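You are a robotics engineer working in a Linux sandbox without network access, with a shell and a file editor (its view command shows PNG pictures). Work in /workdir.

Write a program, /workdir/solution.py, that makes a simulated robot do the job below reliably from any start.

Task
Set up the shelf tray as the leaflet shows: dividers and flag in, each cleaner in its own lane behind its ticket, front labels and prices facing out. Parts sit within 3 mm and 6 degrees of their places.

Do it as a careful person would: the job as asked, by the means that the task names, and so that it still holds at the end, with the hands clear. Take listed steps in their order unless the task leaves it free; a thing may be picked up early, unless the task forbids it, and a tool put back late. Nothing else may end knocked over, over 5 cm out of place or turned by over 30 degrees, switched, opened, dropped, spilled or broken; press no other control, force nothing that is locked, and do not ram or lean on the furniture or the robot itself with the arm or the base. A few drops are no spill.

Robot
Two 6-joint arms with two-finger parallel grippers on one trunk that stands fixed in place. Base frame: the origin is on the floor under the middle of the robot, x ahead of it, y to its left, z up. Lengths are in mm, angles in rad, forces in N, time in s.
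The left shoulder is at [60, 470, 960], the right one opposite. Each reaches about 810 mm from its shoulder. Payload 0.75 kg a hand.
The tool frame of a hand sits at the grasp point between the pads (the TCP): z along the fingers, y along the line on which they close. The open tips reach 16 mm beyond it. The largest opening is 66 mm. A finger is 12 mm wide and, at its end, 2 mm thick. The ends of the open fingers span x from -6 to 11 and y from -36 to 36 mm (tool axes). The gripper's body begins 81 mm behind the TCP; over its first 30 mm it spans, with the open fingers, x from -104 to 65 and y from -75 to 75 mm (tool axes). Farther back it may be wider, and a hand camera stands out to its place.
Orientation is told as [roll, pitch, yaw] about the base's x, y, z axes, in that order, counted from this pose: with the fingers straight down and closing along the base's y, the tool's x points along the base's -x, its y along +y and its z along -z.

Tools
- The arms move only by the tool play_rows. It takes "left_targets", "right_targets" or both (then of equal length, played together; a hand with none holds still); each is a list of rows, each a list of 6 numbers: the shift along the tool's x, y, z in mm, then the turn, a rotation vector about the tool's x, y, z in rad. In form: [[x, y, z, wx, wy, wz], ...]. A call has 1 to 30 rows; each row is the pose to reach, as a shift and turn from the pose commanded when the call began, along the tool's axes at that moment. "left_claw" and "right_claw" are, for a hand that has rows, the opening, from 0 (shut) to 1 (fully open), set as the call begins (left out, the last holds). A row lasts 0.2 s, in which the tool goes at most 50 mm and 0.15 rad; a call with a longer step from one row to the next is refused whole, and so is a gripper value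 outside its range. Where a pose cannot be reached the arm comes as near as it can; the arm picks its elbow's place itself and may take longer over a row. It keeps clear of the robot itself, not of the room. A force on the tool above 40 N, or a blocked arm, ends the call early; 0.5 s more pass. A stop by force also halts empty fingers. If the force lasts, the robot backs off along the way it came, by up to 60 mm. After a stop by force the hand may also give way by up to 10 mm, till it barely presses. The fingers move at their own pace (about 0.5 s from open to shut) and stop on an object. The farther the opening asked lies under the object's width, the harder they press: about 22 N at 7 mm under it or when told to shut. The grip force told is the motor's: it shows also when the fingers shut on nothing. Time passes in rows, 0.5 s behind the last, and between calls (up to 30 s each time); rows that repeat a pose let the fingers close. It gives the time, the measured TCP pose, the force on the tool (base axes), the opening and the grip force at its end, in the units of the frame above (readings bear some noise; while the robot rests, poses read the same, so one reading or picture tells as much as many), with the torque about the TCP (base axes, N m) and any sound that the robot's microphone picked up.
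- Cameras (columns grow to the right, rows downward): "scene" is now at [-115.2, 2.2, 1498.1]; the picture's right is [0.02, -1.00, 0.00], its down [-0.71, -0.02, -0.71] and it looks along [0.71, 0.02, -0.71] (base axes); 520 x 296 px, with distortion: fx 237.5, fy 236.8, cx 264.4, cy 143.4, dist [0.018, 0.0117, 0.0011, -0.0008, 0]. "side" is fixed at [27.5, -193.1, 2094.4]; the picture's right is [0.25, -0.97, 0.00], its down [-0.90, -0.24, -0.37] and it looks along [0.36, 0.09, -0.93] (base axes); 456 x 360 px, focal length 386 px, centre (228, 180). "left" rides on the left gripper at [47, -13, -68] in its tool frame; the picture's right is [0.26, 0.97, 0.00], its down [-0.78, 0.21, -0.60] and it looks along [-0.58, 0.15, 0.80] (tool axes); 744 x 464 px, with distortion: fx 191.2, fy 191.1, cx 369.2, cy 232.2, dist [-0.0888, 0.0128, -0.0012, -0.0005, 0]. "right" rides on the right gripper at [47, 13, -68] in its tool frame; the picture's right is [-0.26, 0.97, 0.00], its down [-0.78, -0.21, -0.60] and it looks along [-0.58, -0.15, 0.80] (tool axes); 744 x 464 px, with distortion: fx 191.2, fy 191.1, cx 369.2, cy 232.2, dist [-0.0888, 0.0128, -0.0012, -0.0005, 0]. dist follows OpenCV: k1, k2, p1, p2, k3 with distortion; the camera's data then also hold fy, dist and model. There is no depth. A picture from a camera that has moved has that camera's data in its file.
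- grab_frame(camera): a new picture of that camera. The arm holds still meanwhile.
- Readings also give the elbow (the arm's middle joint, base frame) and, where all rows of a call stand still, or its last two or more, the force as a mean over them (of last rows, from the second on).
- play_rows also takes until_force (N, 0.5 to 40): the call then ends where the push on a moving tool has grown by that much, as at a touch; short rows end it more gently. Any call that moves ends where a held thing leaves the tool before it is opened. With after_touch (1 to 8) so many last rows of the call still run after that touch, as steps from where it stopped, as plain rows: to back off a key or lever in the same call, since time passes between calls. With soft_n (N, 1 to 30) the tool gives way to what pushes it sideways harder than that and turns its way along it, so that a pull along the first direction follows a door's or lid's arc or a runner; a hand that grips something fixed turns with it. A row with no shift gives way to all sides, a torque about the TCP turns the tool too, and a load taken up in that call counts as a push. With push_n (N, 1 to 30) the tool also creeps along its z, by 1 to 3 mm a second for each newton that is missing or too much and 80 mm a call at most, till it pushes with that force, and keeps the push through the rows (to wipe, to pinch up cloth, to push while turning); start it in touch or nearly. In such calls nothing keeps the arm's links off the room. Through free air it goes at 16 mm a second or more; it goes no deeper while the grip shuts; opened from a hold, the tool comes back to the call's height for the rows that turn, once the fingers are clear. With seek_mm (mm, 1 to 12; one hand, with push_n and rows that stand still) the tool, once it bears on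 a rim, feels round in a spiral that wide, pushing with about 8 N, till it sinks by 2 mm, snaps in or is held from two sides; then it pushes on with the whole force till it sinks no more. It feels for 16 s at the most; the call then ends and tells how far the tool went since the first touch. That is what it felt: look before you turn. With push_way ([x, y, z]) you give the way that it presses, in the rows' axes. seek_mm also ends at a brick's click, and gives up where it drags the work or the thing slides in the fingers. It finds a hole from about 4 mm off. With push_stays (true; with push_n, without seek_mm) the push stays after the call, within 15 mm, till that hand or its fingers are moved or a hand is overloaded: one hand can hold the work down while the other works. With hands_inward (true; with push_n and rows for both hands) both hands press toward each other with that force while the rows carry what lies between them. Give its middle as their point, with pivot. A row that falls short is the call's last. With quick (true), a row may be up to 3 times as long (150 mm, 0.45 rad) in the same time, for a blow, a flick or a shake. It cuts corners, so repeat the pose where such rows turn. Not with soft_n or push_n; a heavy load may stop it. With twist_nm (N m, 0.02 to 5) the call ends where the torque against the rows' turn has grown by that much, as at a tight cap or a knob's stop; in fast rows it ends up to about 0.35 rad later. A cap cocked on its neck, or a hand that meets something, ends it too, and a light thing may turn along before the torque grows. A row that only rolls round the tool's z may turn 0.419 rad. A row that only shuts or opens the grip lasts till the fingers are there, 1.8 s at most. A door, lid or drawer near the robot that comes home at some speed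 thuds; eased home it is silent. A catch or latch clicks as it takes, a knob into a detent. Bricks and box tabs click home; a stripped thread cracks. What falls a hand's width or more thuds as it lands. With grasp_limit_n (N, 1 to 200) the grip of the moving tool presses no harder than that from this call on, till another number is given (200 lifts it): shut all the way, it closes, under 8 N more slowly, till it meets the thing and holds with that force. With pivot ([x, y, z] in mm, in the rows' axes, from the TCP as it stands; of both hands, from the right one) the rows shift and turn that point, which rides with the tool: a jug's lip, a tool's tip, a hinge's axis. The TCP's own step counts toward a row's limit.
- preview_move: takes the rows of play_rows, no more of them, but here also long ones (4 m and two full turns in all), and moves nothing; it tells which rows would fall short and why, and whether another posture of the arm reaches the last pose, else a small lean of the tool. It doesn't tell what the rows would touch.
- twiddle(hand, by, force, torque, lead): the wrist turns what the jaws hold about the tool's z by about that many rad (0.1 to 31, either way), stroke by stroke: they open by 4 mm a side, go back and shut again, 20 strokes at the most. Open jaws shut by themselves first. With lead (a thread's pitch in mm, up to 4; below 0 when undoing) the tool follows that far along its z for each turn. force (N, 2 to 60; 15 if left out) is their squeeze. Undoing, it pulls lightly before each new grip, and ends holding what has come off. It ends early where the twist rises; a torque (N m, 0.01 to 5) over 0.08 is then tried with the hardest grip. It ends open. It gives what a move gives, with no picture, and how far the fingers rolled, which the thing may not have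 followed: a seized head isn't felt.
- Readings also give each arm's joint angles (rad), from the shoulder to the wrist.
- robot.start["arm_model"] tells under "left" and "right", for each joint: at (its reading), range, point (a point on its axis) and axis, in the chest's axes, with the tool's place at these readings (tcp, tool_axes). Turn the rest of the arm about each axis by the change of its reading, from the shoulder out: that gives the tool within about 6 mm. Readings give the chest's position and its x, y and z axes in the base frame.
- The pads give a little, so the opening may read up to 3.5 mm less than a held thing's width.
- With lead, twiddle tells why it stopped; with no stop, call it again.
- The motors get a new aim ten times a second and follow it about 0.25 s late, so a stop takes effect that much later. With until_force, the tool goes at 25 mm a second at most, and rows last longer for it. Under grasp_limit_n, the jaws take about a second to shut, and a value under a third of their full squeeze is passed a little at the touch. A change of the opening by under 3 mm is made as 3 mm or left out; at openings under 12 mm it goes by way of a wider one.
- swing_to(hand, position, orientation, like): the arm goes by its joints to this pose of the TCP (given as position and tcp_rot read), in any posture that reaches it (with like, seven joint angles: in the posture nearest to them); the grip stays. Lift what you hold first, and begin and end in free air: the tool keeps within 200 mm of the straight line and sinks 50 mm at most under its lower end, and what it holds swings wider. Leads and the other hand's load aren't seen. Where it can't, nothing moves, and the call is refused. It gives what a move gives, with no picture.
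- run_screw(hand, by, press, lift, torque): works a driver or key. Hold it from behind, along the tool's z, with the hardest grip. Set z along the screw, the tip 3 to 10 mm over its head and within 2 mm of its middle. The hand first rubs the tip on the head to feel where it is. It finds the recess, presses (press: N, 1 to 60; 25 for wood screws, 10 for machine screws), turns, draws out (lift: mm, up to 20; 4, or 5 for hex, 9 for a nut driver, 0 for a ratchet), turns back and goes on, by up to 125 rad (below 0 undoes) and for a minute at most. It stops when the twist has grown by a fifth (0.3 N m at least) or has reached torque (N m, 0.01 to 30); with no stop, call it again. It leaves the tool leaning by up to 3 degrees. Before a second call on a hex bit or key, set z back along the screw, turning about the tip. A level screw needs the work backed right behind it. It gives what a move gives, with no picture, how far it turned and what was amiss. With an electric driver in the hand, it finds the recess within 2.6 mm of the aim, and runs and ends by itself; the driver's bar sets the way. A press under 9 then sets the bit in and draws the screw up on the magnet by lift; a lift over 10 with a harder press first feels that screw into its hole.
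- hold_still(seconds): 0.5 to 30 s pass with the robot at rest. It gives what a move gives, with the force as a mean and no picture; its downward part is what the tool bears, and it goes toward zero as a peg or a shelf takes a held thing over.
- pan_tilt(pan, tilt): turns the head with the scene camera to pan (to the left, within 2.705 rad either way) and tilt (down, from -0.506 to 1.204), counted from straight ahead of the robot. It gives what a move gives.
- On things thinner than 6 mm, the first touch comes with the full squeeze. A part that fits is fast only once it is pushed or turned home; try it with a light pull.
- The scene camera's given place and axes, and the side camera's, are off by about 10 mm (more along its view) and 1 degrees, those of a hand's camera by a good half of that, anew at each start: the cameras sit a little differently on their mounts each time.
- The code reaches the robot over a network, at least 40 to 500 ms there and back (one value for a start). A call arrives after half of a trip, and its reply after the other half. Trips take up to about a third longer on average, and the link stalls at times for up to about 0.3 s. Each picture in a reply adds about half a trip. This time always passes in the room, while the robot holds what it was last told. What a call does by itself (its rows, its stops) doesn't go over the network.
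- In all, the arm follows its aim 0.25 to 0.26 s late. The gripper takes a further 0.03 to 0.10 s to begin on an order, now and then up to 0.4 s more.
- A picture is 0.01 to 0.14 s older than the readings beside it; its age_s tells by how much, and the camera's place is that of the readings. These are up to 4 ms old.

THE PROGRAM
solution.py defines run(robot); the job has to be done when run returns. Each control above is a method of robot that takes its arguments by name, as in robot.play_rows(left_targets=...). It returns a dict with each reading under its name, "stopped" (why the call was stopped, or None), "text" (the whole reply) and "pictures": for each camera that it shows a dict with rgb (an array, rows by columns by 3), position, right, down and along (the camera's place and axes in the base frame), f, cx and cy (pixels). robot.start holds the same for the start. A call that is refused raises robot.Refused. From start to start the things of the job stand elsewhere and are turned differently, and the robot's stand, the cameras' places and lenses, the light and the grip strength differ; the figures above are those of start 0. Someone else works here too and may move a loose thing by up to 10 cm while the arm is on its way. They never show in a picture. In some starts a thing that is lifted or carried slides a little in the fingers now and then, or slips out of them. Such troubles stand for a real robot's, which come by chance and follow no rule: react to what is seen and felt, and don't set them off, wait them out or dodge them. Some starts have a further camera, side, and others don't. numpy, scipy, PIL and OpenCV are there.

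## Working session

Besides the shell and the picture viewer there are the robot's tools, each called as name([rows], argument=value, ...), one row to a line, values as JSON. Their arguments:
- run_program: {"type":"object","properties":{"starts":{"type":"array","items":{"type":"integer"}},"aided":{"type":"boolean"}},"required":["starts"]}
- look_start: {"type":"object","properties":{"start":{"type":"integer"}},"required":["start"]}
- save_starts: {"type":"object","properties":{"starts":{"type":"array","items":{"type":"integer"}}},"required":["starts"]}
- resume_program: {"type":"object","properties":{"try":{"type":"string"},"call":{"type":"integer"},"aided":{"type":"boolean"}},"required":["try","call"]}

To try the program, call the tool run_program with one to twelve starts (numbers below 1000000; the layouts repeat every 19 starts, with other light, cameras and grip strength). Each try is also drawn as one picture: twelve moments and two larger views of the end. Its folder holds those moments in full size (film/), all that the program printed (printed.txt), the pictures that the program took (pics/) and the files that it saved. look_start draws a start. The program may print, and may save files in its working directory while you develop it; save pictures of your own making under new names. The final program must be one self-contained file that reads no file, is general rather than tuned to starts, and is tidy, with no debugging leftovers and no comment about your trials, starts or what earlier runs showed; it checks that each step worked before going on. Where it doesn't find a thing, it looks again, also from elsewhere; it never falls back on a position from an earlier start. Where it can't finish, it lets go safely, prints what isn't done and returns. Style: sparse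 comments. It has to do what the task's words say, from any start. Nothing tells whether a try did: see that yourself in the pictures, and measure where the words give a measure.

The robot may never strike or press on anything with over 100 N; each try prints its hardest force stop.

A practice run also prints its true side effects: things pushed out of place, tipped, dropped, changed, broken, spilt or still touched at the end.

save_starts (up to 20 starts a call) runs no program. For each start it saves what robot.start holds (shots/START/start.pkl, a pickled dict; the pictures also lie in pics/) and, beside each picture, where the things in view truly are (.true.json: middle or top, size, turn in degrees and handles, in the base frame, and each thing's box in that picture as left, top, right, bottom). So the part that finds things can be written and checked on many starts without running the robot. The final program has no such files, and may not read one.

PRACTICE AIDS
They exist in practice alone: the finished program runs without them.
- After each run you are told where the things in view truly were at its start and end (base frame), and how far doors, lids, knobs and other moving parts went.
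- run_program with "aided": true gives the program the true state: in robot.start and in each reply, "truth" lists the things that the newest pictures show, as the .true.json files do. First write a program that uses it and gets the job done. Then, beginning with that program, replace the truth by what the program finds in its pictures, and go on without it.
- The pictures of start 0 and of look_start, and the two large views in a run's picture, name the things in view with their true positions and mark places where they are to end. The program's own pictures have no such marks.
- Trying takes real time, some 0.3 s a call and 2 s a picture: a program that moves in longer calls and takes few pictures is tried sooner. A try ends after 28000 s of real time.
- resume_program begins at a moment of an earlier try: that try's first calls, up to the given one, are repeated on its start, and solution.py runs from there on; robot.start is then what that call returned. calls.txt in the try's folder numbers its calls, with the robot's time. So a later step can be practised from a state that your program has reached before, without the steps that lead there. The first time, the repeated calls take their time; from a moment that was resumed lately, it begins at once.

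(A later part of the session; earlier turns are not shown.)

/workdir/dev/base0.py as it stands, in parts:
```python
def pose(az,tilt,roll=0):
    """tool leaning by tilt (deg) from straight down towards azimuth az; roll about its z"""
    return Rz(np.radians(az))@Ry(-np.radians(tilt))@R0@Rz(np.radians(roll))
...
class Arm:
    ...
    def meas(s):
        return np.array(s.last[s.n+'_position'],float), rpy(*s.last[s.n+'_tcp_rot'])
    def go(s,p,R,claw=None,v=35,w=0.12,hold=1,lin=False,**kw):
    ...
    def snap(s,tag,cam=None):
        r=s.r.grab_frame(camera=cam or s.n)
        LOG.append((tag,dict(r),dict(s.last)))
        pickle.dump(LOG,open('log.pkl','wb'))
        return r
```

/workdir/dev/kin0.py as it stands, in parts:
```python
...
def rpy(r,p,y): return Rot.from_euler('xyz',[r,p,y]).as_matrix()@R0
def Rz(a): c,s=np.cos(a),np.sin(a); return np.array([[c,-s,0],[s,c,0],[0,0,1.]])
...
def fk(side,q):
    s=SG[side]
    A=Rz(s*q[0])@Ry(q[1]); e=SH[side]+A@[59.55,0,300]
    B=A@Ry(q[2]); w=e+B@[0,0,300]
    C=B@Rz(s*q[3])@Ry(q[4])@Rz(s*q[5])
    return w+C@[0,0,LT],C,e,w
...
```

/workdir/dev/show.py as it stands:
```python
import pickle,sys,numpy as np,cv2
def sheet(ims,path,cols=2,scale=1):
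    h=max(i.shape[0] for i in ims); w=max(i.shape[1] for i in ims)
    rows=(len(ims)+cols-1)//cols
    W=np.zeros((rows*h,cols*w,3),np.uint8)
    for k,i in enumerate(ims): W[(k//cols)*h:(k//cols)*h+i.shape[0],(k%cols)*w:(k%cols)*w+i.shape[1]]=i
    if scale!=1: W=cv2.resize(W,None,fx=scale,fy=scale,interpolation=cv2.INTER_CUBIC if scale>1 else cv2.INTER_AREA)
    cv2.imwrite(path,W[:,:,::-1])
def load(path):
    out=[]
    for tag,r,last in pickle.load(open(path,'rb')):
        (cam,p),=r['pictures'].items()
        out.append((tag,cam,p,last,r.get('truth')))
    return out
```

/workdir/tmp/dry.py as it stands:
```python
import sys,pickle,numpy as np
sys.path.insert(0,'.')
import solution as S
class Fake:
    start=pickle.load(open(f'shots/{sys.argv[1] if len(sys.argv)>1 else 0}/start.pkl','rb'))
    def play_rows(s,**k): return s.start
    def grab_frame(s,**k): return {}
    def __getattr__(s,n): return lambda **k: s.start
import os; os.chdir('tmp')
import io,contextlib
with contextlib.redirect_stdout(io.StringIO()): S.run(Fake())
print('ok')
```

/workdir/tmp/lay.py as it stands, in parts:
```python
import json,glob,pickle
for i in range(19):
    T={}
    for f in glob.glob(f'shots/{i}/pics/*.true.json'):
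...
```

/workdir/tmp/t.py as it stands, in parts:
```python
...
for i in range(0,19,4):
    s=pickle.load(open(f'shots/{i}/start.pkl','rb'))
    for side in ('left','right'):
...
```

View /workdir/tmp/a.png

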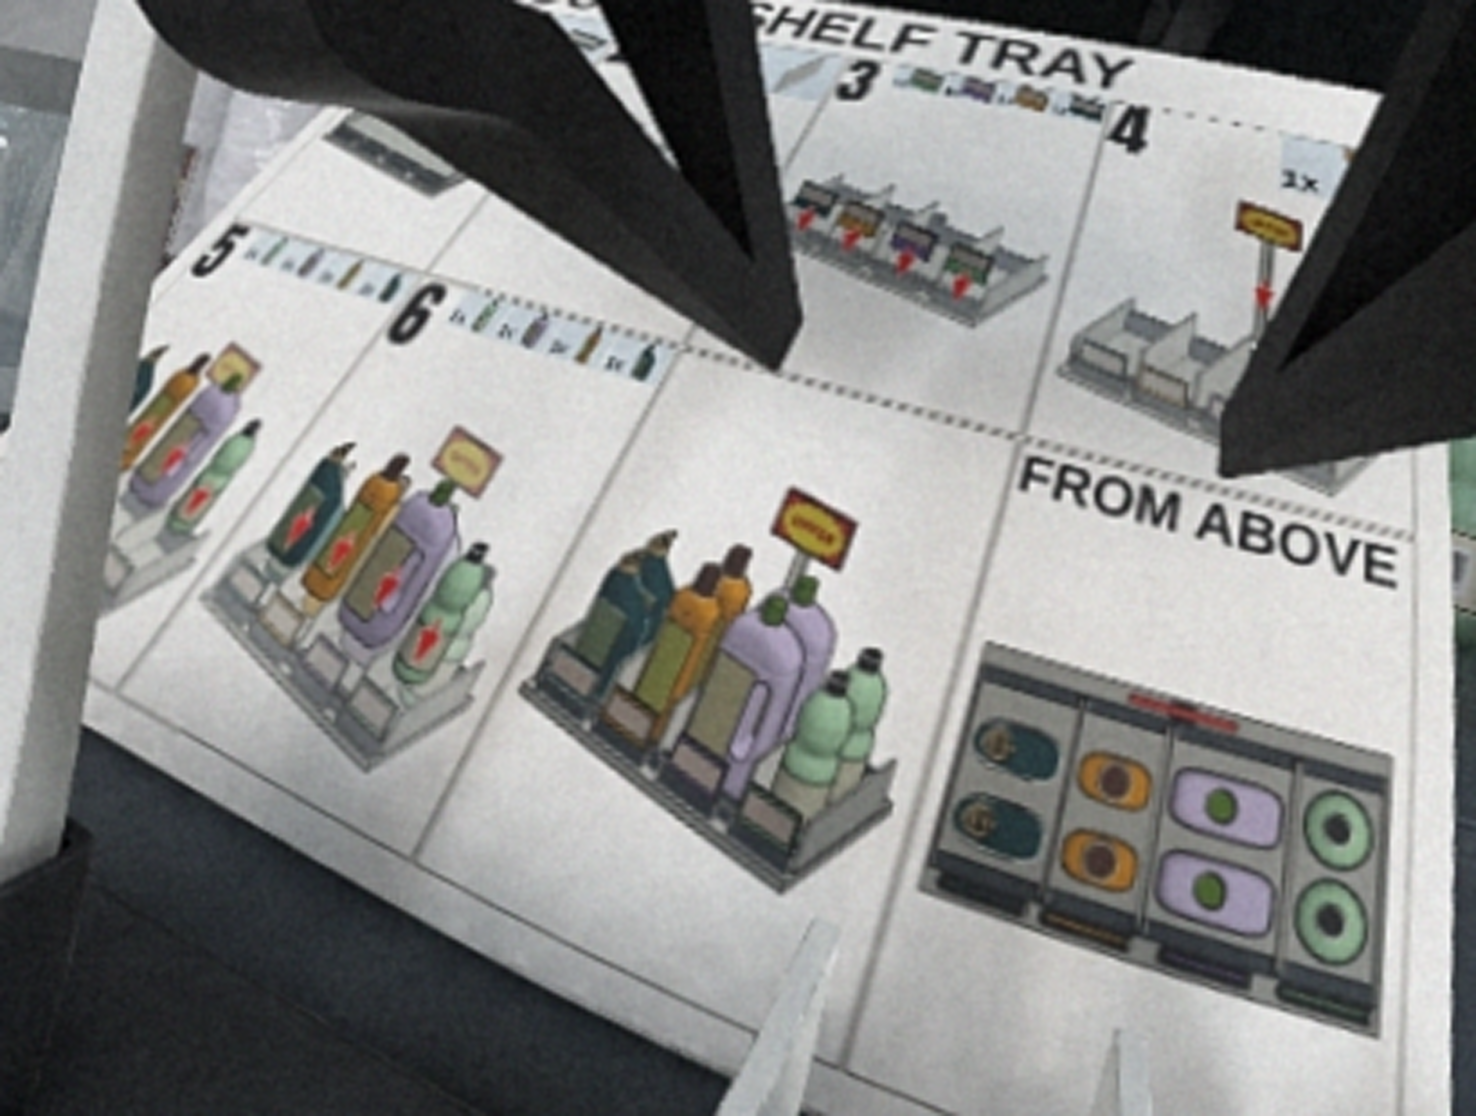

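View /workdir/tmp/b.png

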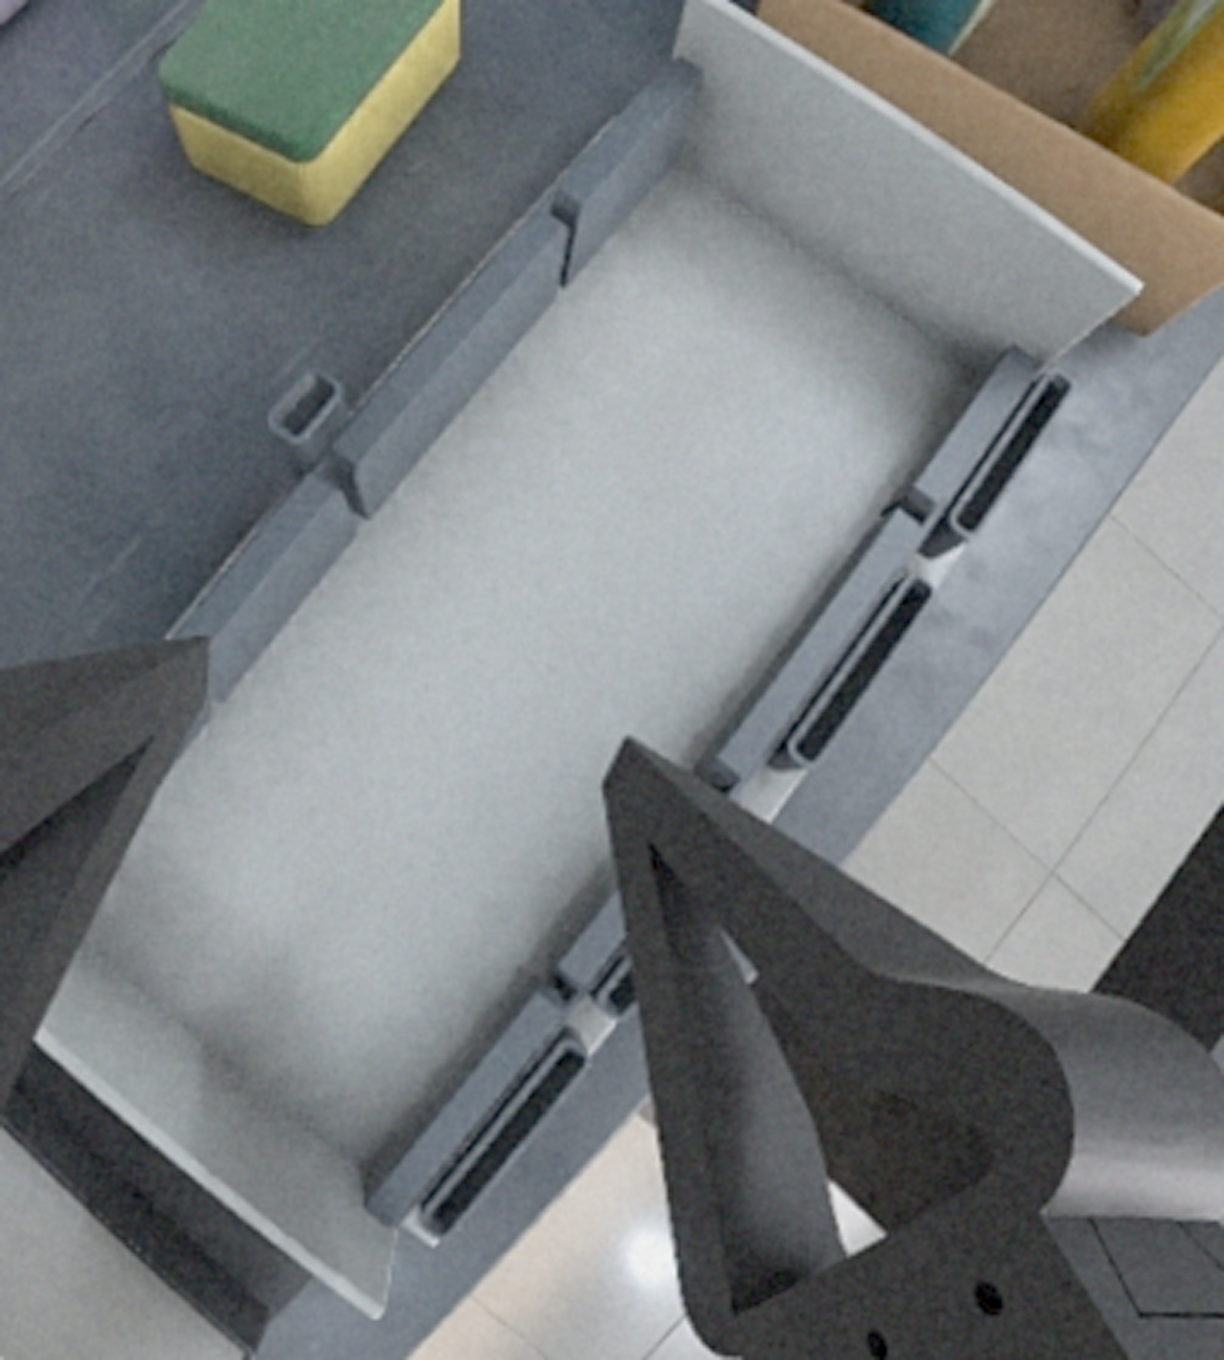

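```bash
cd /workdir
python3 - <<'E'
import sys; sys.path.insert(0,'dev')
from show import *
ims=[]
for cam in ('left','right'):
  for i in range(8):
    s=pickle.load(open(f'shots/{i}/start.pkl','rb')); p=s['pictures'][cam]
    im=(255*(p['rgb']/255.)**0.6).astype(np.uint8)[150:400,190:560].copy()
    cv2.putText(im,f"{i} {p['f']} {p['cx']} {p['cy']}",(5,15),0,0.5,(255,255,0),1)
    ims.append(im)
  print([ (pickle.load(open(f'shots/{i}/start.pkl','rb'))['pictures'][cam]['dist'][:2].tolist()) for i in range(5)])
sheet(ims,'tmp/a.png',4)
from kin0 import *
for i in range(4):
    s=pickle.load(open(f'shots/{i}/start.pkl','rb'))
    for cam in ('left','right'):
        p=s['pictures'][cam]; R=rpy(*s[cam+'_tcp_rot']); print(cam,(R.T@(p['position']-s[cam+'_position'])).round(1),(R.T@p['along']).round(3),(R.T@p['right']).round(3))
E
```

```text
[[-0.0888, 0.0128], [-0.0888, 0.0128], [-0.0888, 0.0128], [-0.0888, 0.0128], [-0.0888, 0.0128]]
[[-0.0888, 0.0128], [-0.0888, 0.0128], [-0.0888, 0.0128], [-0.0888, 0.0128], [-0.0888, 0.0128]]
left [ 47.4 -12.5 -67.9] [-0.578  0.152  0.802] [0.255 0.967 0.   ]
right [ 47.2  13.7 -67.8] [-0.578 -0.153  0.802] [-0.257  0.966 -0.   ]
left [ 47.8 -12.4 -67.8] [-0.576  0.152  0.803] [0.256 0.967 0.001]
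right [ 46.5  12.3 -68. ] [-0.577 -0.152  0.803] [-0.255  0.967  0.   ]
left [ 48.1 -12.4 -67.8] [-0.577  0.153  0.802] [0.257 0.966 0.   ]
right [ 47.1  13.6 -67.7] [-0.576 -0.153  0.803] [-0.257  0.966  0.   ]
left [ 47.7 -12.7 -68. ] [-0.578  0.155  0.801] [ 0.257  0.966 -0.002]
right [ 46.5  13.4 -67.7] [-0.577 -0.151  0.802] [-0.255  0.967 -0.001]
```

View /workdir/tmp/a.png

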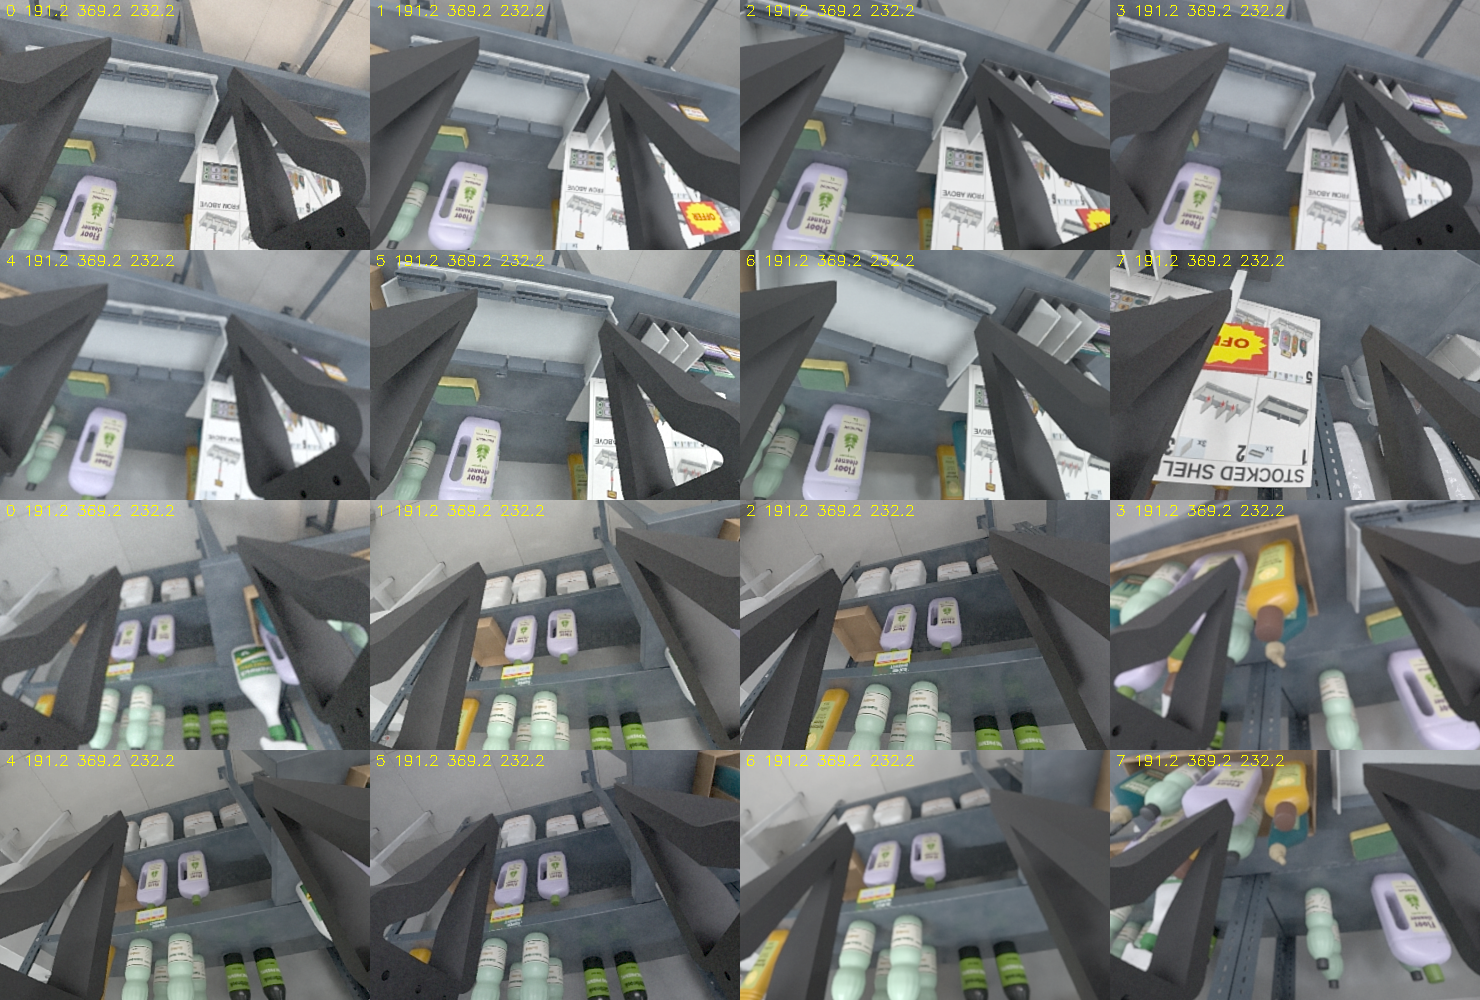

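```bash
cd /workdir; cat > tmp/run2.py <<'E'
def run(robot):
    L=Arm(robot,'left'); Rr=Arm(robot,'right')
    T={t['name']:t for t in robot.start['truth']}
    def frame(name):
        t=T[name]; a=t['yaw']+90
        return lambda u,v,z: np.array([*t['centre'][:2],876])+Rz(np.radians(a))@[u,v,z], a
    tr,ta=frame('shelf tray'); ho,ha=frame('offer flag')
    for pan in (1.3,-1.3):
        robot.pan_tilt(pan=pan,tilt=0.6); L.snap('room','scene')
    robot.pan_tilt(pan=0,tilt=0.8)
    L.go([330,400,1170],pose(-15,40,0))
    L.go([250,700,1150],pose(50,60,-160))
    Rr.go([250,-700,1150],pose(-50,60,160))
    for c in (1,.66,.33,0.0):
        for A in (L,Rr):
            A.go(A.p,A.R,claw=c,hold=4); A.snap('fing')
    L.snap('scene','scene')
    L.go([330,400,1200],pose(-15,60,-160),claw=0)
    L.go([300,50,1150],pose(-70,80,-160))
    Rr.go([330,-400,1200],pose(15,60,160),claw=1)
    Rr.go([300,-60,1130],pose(60,70,160))
    L.snap('other'); Rr.snap('other')
    Rr.go([300,-60,1130],pose(60,70,90)); L.snap('other')
    Rr.go([300,-60,1130],pose(60,70,0)); L.snap('other')
    L.go([270,20,1230],pose(-70,60,-160)); L.snap('other')
    Rr.go([300,-60,1130],pose(60,70,90)); L.snap('other')
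    Rr.go([300,-60,1130],pose(60,70,160)); L.snap('other')
    L.snap('scene','scene')
    Rr.go([330,-400,1200],pose(15,60,160),claw=1)
    L.go(tr(-60,50,200),pose(-45,30,-160),claw=1)
    for u,v,z,az,ti,ro in [(-80,90,80,-35,20,-160),(-95,20,65,-40,25,-160),(-95,-60,65,-45,35,-160),(-120,0,65,-20,35,-160),(-50,0,100,-45,35,-160),(30,0,85,-40,45,-160),(60,20,85,-40,50,-160),(40,-50,85,-45,50,-160),(40,80,110,-40,40,-160),(-30,20,160,-40,45,-160),(-30,20,160,-40,30,-70),(-30,20,160,-40,30,0),(20,20,80,-20,30,0),(-80,20,80,-20,25,0),(-30,20,180,-40,30,0)]:
        L.go(tr(u,v,z),pose(az,ti,ro)); L.snap('tray')
    L.go(ho(-150,-100,200),pose(-20,20,0))
    for u,v,z,az,ti,ro in [(-120,-160,110,-15,10,0),(-110,-30,100,0,10,0),(-60,-70,110,0,20,0),(-130,-30,170,0,20,0),(-130,-30,170,0,30,-160),(-120,-30,100,0,20,-160),(-120,-160,110,-15,20,-160),(-120,-130,200,-15,30,-160),(-120,-130,200,-15,30,0)]:
        L.go(ho(u,v,z),pose(az,ti,ro)); L.snap('holder')
    for u,v,z,az,ti,ro in [(0,-150,160,0,50,0),(40,-160,150,0,55,0),(55,-160,140,0,50,0),(55,-160,160,0,50,0)]:
        L.go(ho(u,v,z),pose(az,ti,ro)); L.snap('leaf')
    L.go(ho(-120,-130,200),pose(-15,30,0))
E
cat dev/kin0.py dev/base0.py tmp/run2.py > solution.py
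python3 - <<'E'
s=open('tmp/dry.py').read()
s=s.replace("import os;","import json,glob\nFake.start['truth']=[t for f in glob.glob(f'shots/{sys.argv[1]}/pics/*.true.json') for t in json.load(open(f))['things']]\nimport os;")
open('tmp/dry.py','w').write(s)
E
python3 tmp/dry.py 5
```

```text
Traceback (most recent call last):
  File "/workdir/tmp/dry.py", line 13, in <module>
    with contextlib.redirect_stdout(io.StringIO()): S.run(Fake())
                                                    ~~~~~^^^^^^^^
  File "/workdir/solution.py", line 100, in run
    L.go(tr(u,v,z),pose(az,ti,ro)); L.snap('tray')
    ~~~~^^^^^^^^^^^^^^^^^^^^^^^^^^
  File "/workdir/solution.py", line 43, in go
    assert q is not None and (q>LO).all() and (q<HI).all(),(p,q)
           ^^^^^^^^^^^^^^^^^^^^^^^^^^^^^^^^^^^^^^^^^^^^^^^
AssertionError: (array([351.90777914, 124.1532147 , 956.        ]), array([ 0.91500838,  0.15549899,  1.76720599, -0.1323091 ,  0.88895036,
       -3.12016008]))
```

```bash
cd /workdir; python3 - <<'E'
s=open('dev/base0.py').read()
s=s.replace("        assert q is not None and","        if q is not None and abs(q[5])>3.0:\n            q[5]=3.0*np.sign(s.q[5]); R=fk(s.n,q)[1]\n        assert q is not None and")
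open('dev/base0.py','w').write(s)
E
cat dev/kin0.py dev/base0.py tmp/run2.py > solution.py;python3 tmp/dry.py 5; python3 tmp/dry.py 8
```

```text
ok
ok
```

run_program(starts=[5], aided=true)

```text
start 5: the program ran to its end; ended at 180 s after 110 calls; force stops 0; side effects: none; picture: runs/005_start5/film.png
truly, at the start (base frame, mm): shelf tray middle [435.0, 37.0, 904.0], turned -88.0 degrees; lane divider middle [435.0, 362.0, 916.0], turned -92.0 degrees; lane divider middle [433.0, 322.0, 916.0], turned -92.0 degrees; lane divider middle [432.0, 282.0, 916.0], turned -92.0 degrees; teal price ticket middle [427.0, 419.0, 909.0], turned -92.0 degrees; yellow price ticket middle [384.0, 491.0, 909.0], turned -92.0 degrees; purple price ticket middle [382.0, 420.0, 909.0], turned -92.0 degrees; green price ticket middle [429.0, 490.0, 909.0], turned -92.0 degrees; offer flag middle [489.0, 478.0, 1001.0], turned -92.0 degrees; small bathroom cleaner bottle middle [412.0, -214.0, 969.0], turned -85.0 degrees; small floor cleaner jug middle [410.0, -308.0, 973.0], turned -96.0 degrees; small bleach bottle middle [408.0, -399.0, 956.0], turned -21.0 degrees; small toilet cleaner bottle middle [407.0, -475.0, 959.0], turned -115.0 degrees; small toilet cleaner bottle middle [498.0, -220.0, 959.0], turned 81.0 degrees; small bleach bottle middle [496.0, -305.0, 956.0], turned -131.0 degrees; small bathroom cleaner bottle middle [494.0, -376.0, 969.0], turned -11.0 degrees
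truly, at the end (base frame, mm): shelf tray middle [435.0, 37.0, 904.0], turned -88.0 degrees; lane divider middle [435.0, 361.0, 916.0], turned -92.0 degrees; lane divider middle [434.0, 322.0, 916.0], turned -92.0 degrees; lane divider middle [432.0, 282.0, 916.0], turned -92.0 degrees; teal price ticket middle [427.0, 419.0, 909.0], turned -92.0 degrees; yellow price ticket middle [384.0, 491.0, 909.0], turned -92.0 degrees; purple price ticket middle [382.0, 420.0, 909.0], turned -92.0 degrees; green price ticket middle [429.0, 490.0, 909.0], turned -92.0 degrees; offer flag middle [489.0, 478.0, 1001.0], turned -92.0 degrees; small bathroom cleaner bottle middle [412.0, -214.0, 969.0], turned -85.0 degrees; small floor cleaner jug middle [410.0, -308.0, 973.0], turned -96.0 degrees; small bleach bottle middle [408.0, -399.0, 956.0], turned -21.0 degrees; small toilet cleaner bottle middle [407.0, -475.0, 959.0], turned -115.0 degrees; small toilet cleaner bottle middle [498.0, -220.0, 959.0], turned 81.0 degrees; small bleach bottle middle [496.0, -305.0, 956.0], turned -131.0 degrees; small bathroom cleaner bottle middle [494.0, -376.0, 969.0], turned -11.0 degrees
 [-5.8, 7.6, -2.8] None []
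left cmd [ 404.3   55.9 1036. ] err [-0.9  1.   0.8] [-0.14 -0.32  0.28  0.38  0.02  0.06] F [-3.3, 4.7, -1.8] None []
left cmd [454.3  57.7 956. ] err [-0.1  1.5  1.5] [-0.26 -0.24 -0.01  0.71  0.2  -0.39] F [-3.3, 5.3, 0.4] None []
left cmd [354.4  54.2 956. ] err [ 0.5 -1.5 -7.7] [-0.03  0.98 -0.23  0.22 -0.31 -0.1 ] F [4.2, -7.9, -1.3] None []
left cmd [ 404.3   55.9 1056. ] err [  1.1   0.7 -13.8] [-0.26  0.94  0.76  0.38 -0.31 -0.41] F [1.1, -1.7, -3.9] None []
left cmd [ 335.6  383.3 1076. ] err [ 3.  -1.7 -1.7] [-0.41  0.74 -0.23  0.81 -0.35 -0.51] F [5.0, -2.2, 2.6] None []
left cmd [363.5 322.3 986. ] err [-0.2  0.   2.2] [-0.5  -0.61  0.32  1.02 -0.41 -0.83] F [0.8, 0.0, 3.3] None []
left cmd [378.  451.9 976. ] err [ 0.2 -2.3 -5.4] [-0.28  0.87  0.15  1.29 -0.24 -0.85] F [6.0, -0.4, 1.4] None []
left cmd [426.6 410.1 986. ] err [-4.3  0.6 -4.5] [-0.63 -0.15  0.9   1.53  0.02 -0.51] F [-5.6, 0.6, -1.7] None []
left cmd [ 358.   452.6 1046. ] err [ 3.7 -0.7 -2.9] [-0.73  0.88 -0.13  1.35 -0.5  -0.75] F [5.8, -1.0, 0.3] None []
left cmd [ 358.1  452.6 1045.9] err [ 0.5  0.1 -3.4] [-1.08  0.51  0.08  1.88 -0.11 -1.74] F [5.4, -0.3, 2.2] None []
left cmd [ 358.   452.6 1046. ] err [ 0.1  0.2 -3.6] [-1.14  0.43  0.28  2.   -0.28 -1.78] F [5.3, -0.3, 2.4] None []
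left cmd [368.  452.2 976. ] err [-0.5 -1.4  1.1] [-0.35 -0.21  0.01  1.19 -0.07 -0.97] F [0.4, -0.2, 3.4] None []
left cmd [363.5 322.3 986. ] err [-3.9  1.2 -1.7] [-0.4  -0.59  0.91  1.13 -0.38 -0.69] F [-3.8, 2.0, -1.7] None []
left cmd [ 364.5  352.3 1076. ] err [-0.9  0.  -7.9] [-0.62  0.35  1.03  1.13 -0.64 -0.85] F [0.8, -0.6, -2.9] None []
left cmd [ 364.5  352.3 1076. ] err [-1.   1.2 -3.9] [-0.85 -0.05  0.63  1.36 -0.35 -0.57] F [0.9, -0.9, 1.1] None []
left cmd [ 364.5  352.3 1076. ] err [-1.   1.  -3.8] [-0.62 -0.05  0.63  1.02 -0.35 -0.64] F [1.1, -0.7, -0.6] None []
left cmd [ 483.8  328.1 1036. ] err [-2.9  3.9 -3.6] [-0.68 -0.36  0.61  2.22 -0.16 -1.72] F [-5.4, 2.2, -1.3] None []
left cmd [ 523.4  316.7 1026. ] err [-3.4  0.9 -3.5] [-0.22 -0.33  0.74  1.24 -0.45 -0.73] F [-5.1, 2.8, -0.9] None []
left cmd [ 538.4  316.2 1016. ] err [-3.   1.  -3.1] [-0.32 -0.4   0.91  0.92 -0.89 -0.28] F [-5.3, 3.1, -0.8] None []
left cmd [ 538.4  316.2 1036. ] err [ -1.1   0.  -14. ] [-0.32  0.87  1.06  0.89 -0.98 -0.35] F [0.2, -0.3, -4.2] None []
left cmd [ 364.5  352.3 1076. ] err [ 2.2 -0.4 -1.9] [-0.74  0.41  0.11  1.13 -0.52 -0.64] F [4.8, -2.7, 1.4] None []
```

```bash
cd /workdir; python3 - <<'E'
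import sys; sys.path.insert(0,'dev')
from show import *
L=load('runs/005_start5/log.pkl')
print([(i,l[0],l[1]) for i,l in enumerate(L)])
def gam(im): return (255*(im/255.)**0.6).astype(np.uint8)
sheet([gam(L[i][2]['rgb']) for i in (0,1,2,3,6,9)],'tmp/a.png',2,0.8)
sheet([gam(L[i][2]['rgb']) for i in (11,13,14,15,16,17)],'tmp/b.png')
E
```

```text
[(0, 'room', 'scene'), (1, 'room', 'scene'), (2, 'fing', 'left'), (3, 'fing', 'right'), (4, 'fing', 'left'), (5, 'fing', 'right'), (6, 'fing', 'left'), (7, 'fing', 'right'), (8, 'fing', 'left'), (9, 'fing', 'right'), (10, 'scene', 'scene'), (11, 'other', 'left'), (12, 'other', 'right'), (13, 'other', 'left'), (14, 'other', 'left'), (15, 'other', 'left'), (16, 'other', 'left'), (17, 'other', 'left'), (18, 'scene', 'scene'), (19, 'tray', 'left'), (20, 'tray', 'left'), (21, 'tray', 'left'), (22, 'tray', 'left'), (23, 'tray', 'left'), (24, 'tray', 'left'), (25, 'tray', 'left'), (26, 'tray', 'left'), (27, 'tray', 'left'), (28, 'tray', 'left'), (29, 'tray', 'left'), (30, 'tray', 'left'), (31, 'tray', 'left'), (32, 'tray', 'left'), (33, 'tray', 'left'), (34, 'holder', 'left'), (35, 'holder', 'left'), (36, 'holder', 'left'), (37, 'holder', 'left'), (38, 'holder', 'left'), (39, 'holder', 'left'), (40, 'holder', 'left'), (41, 'holder', 'left'), (42, 'holder', 'left'), (43, 'leaf', 'left'), (44, 'leaf', 'left'), (45, 'leaf', 'left'), (46, 'leaf', 'left')]
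```

View /workdir/tmp/a.png

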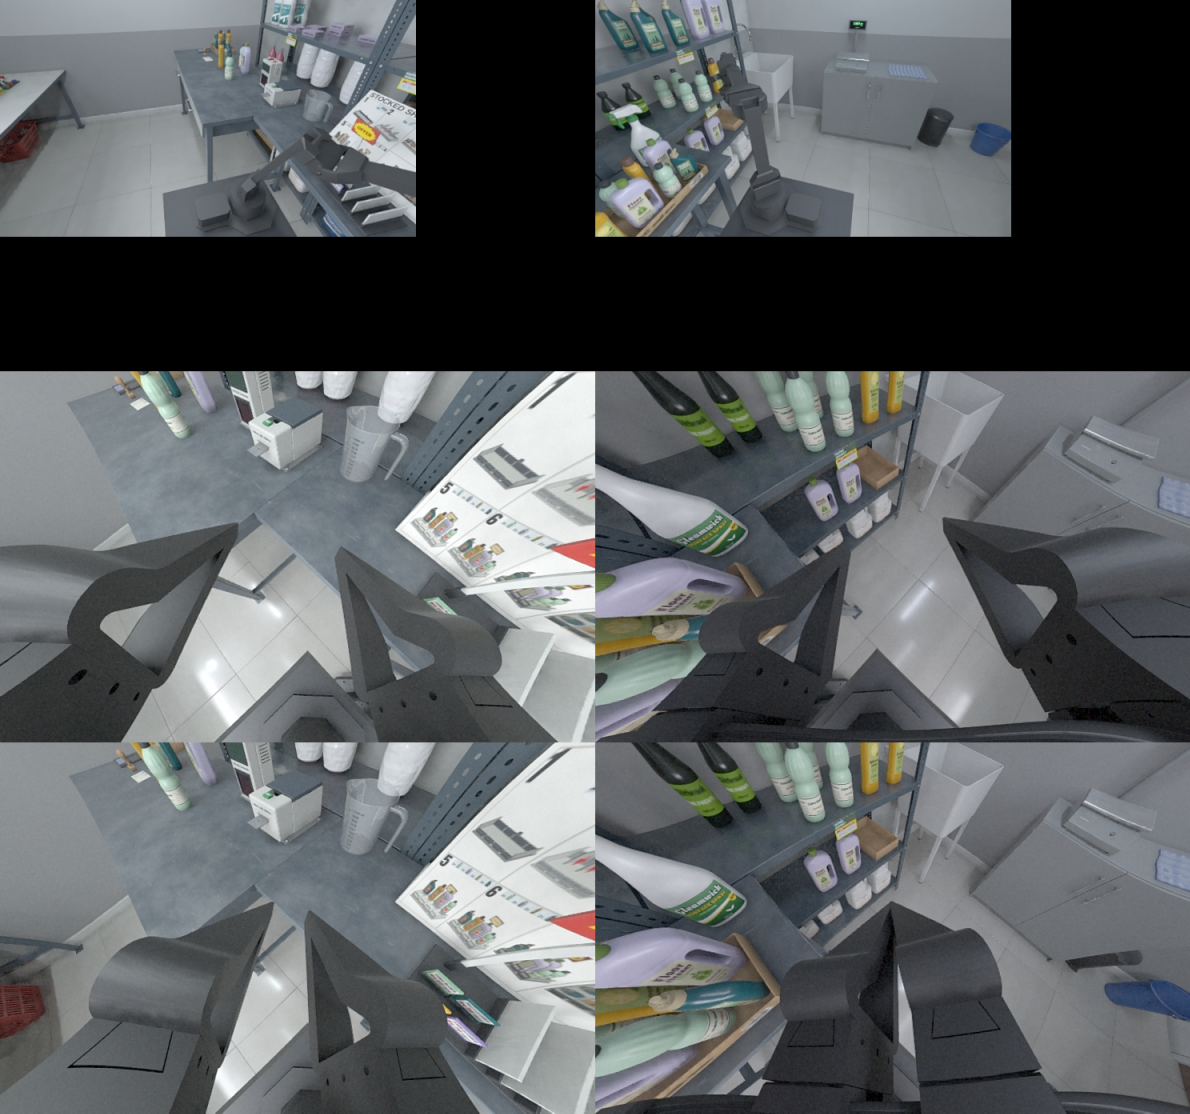

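View /workdir/tmp/b.png

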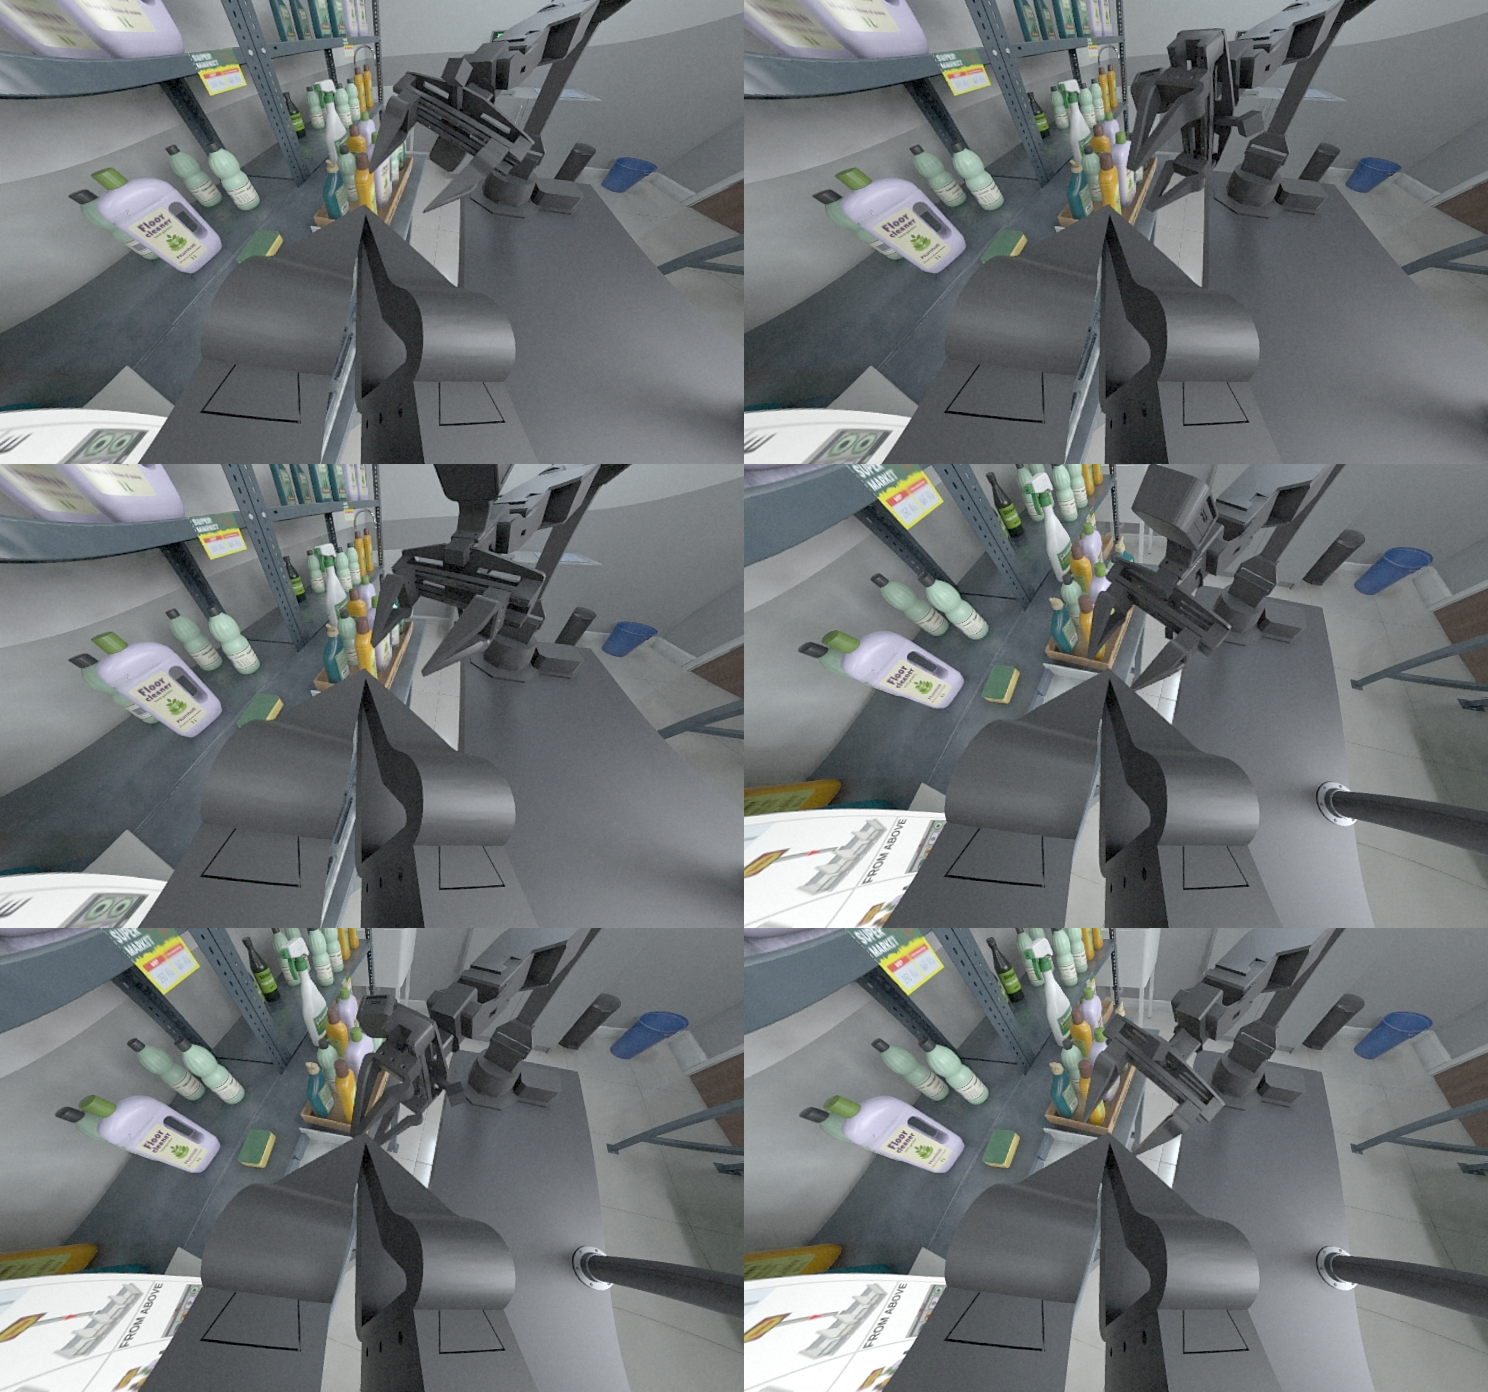

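```bash
cd /workdir; python3 - <<'E'
import sys; sys.path.insert(0,'dev')
from show import *
L=load('runs/005_start5/log.pkl')
def gam(im): return (255*(im/255.)**0.7).astype(np.uint8)
def lab(i):
    im=gam(L[i][2]['rgb']); cv2.putText(im,str(i),(5,20),0,0.7,(255,255,0),2); return im
sheet([lab(i) for i in (20,22,25,29,31,32)],'tmp/a.png')
sheet([lab(i) for i in (34,35,36,39,40,42)],'tmp/b.png')
E
```

```text
(no output)
```

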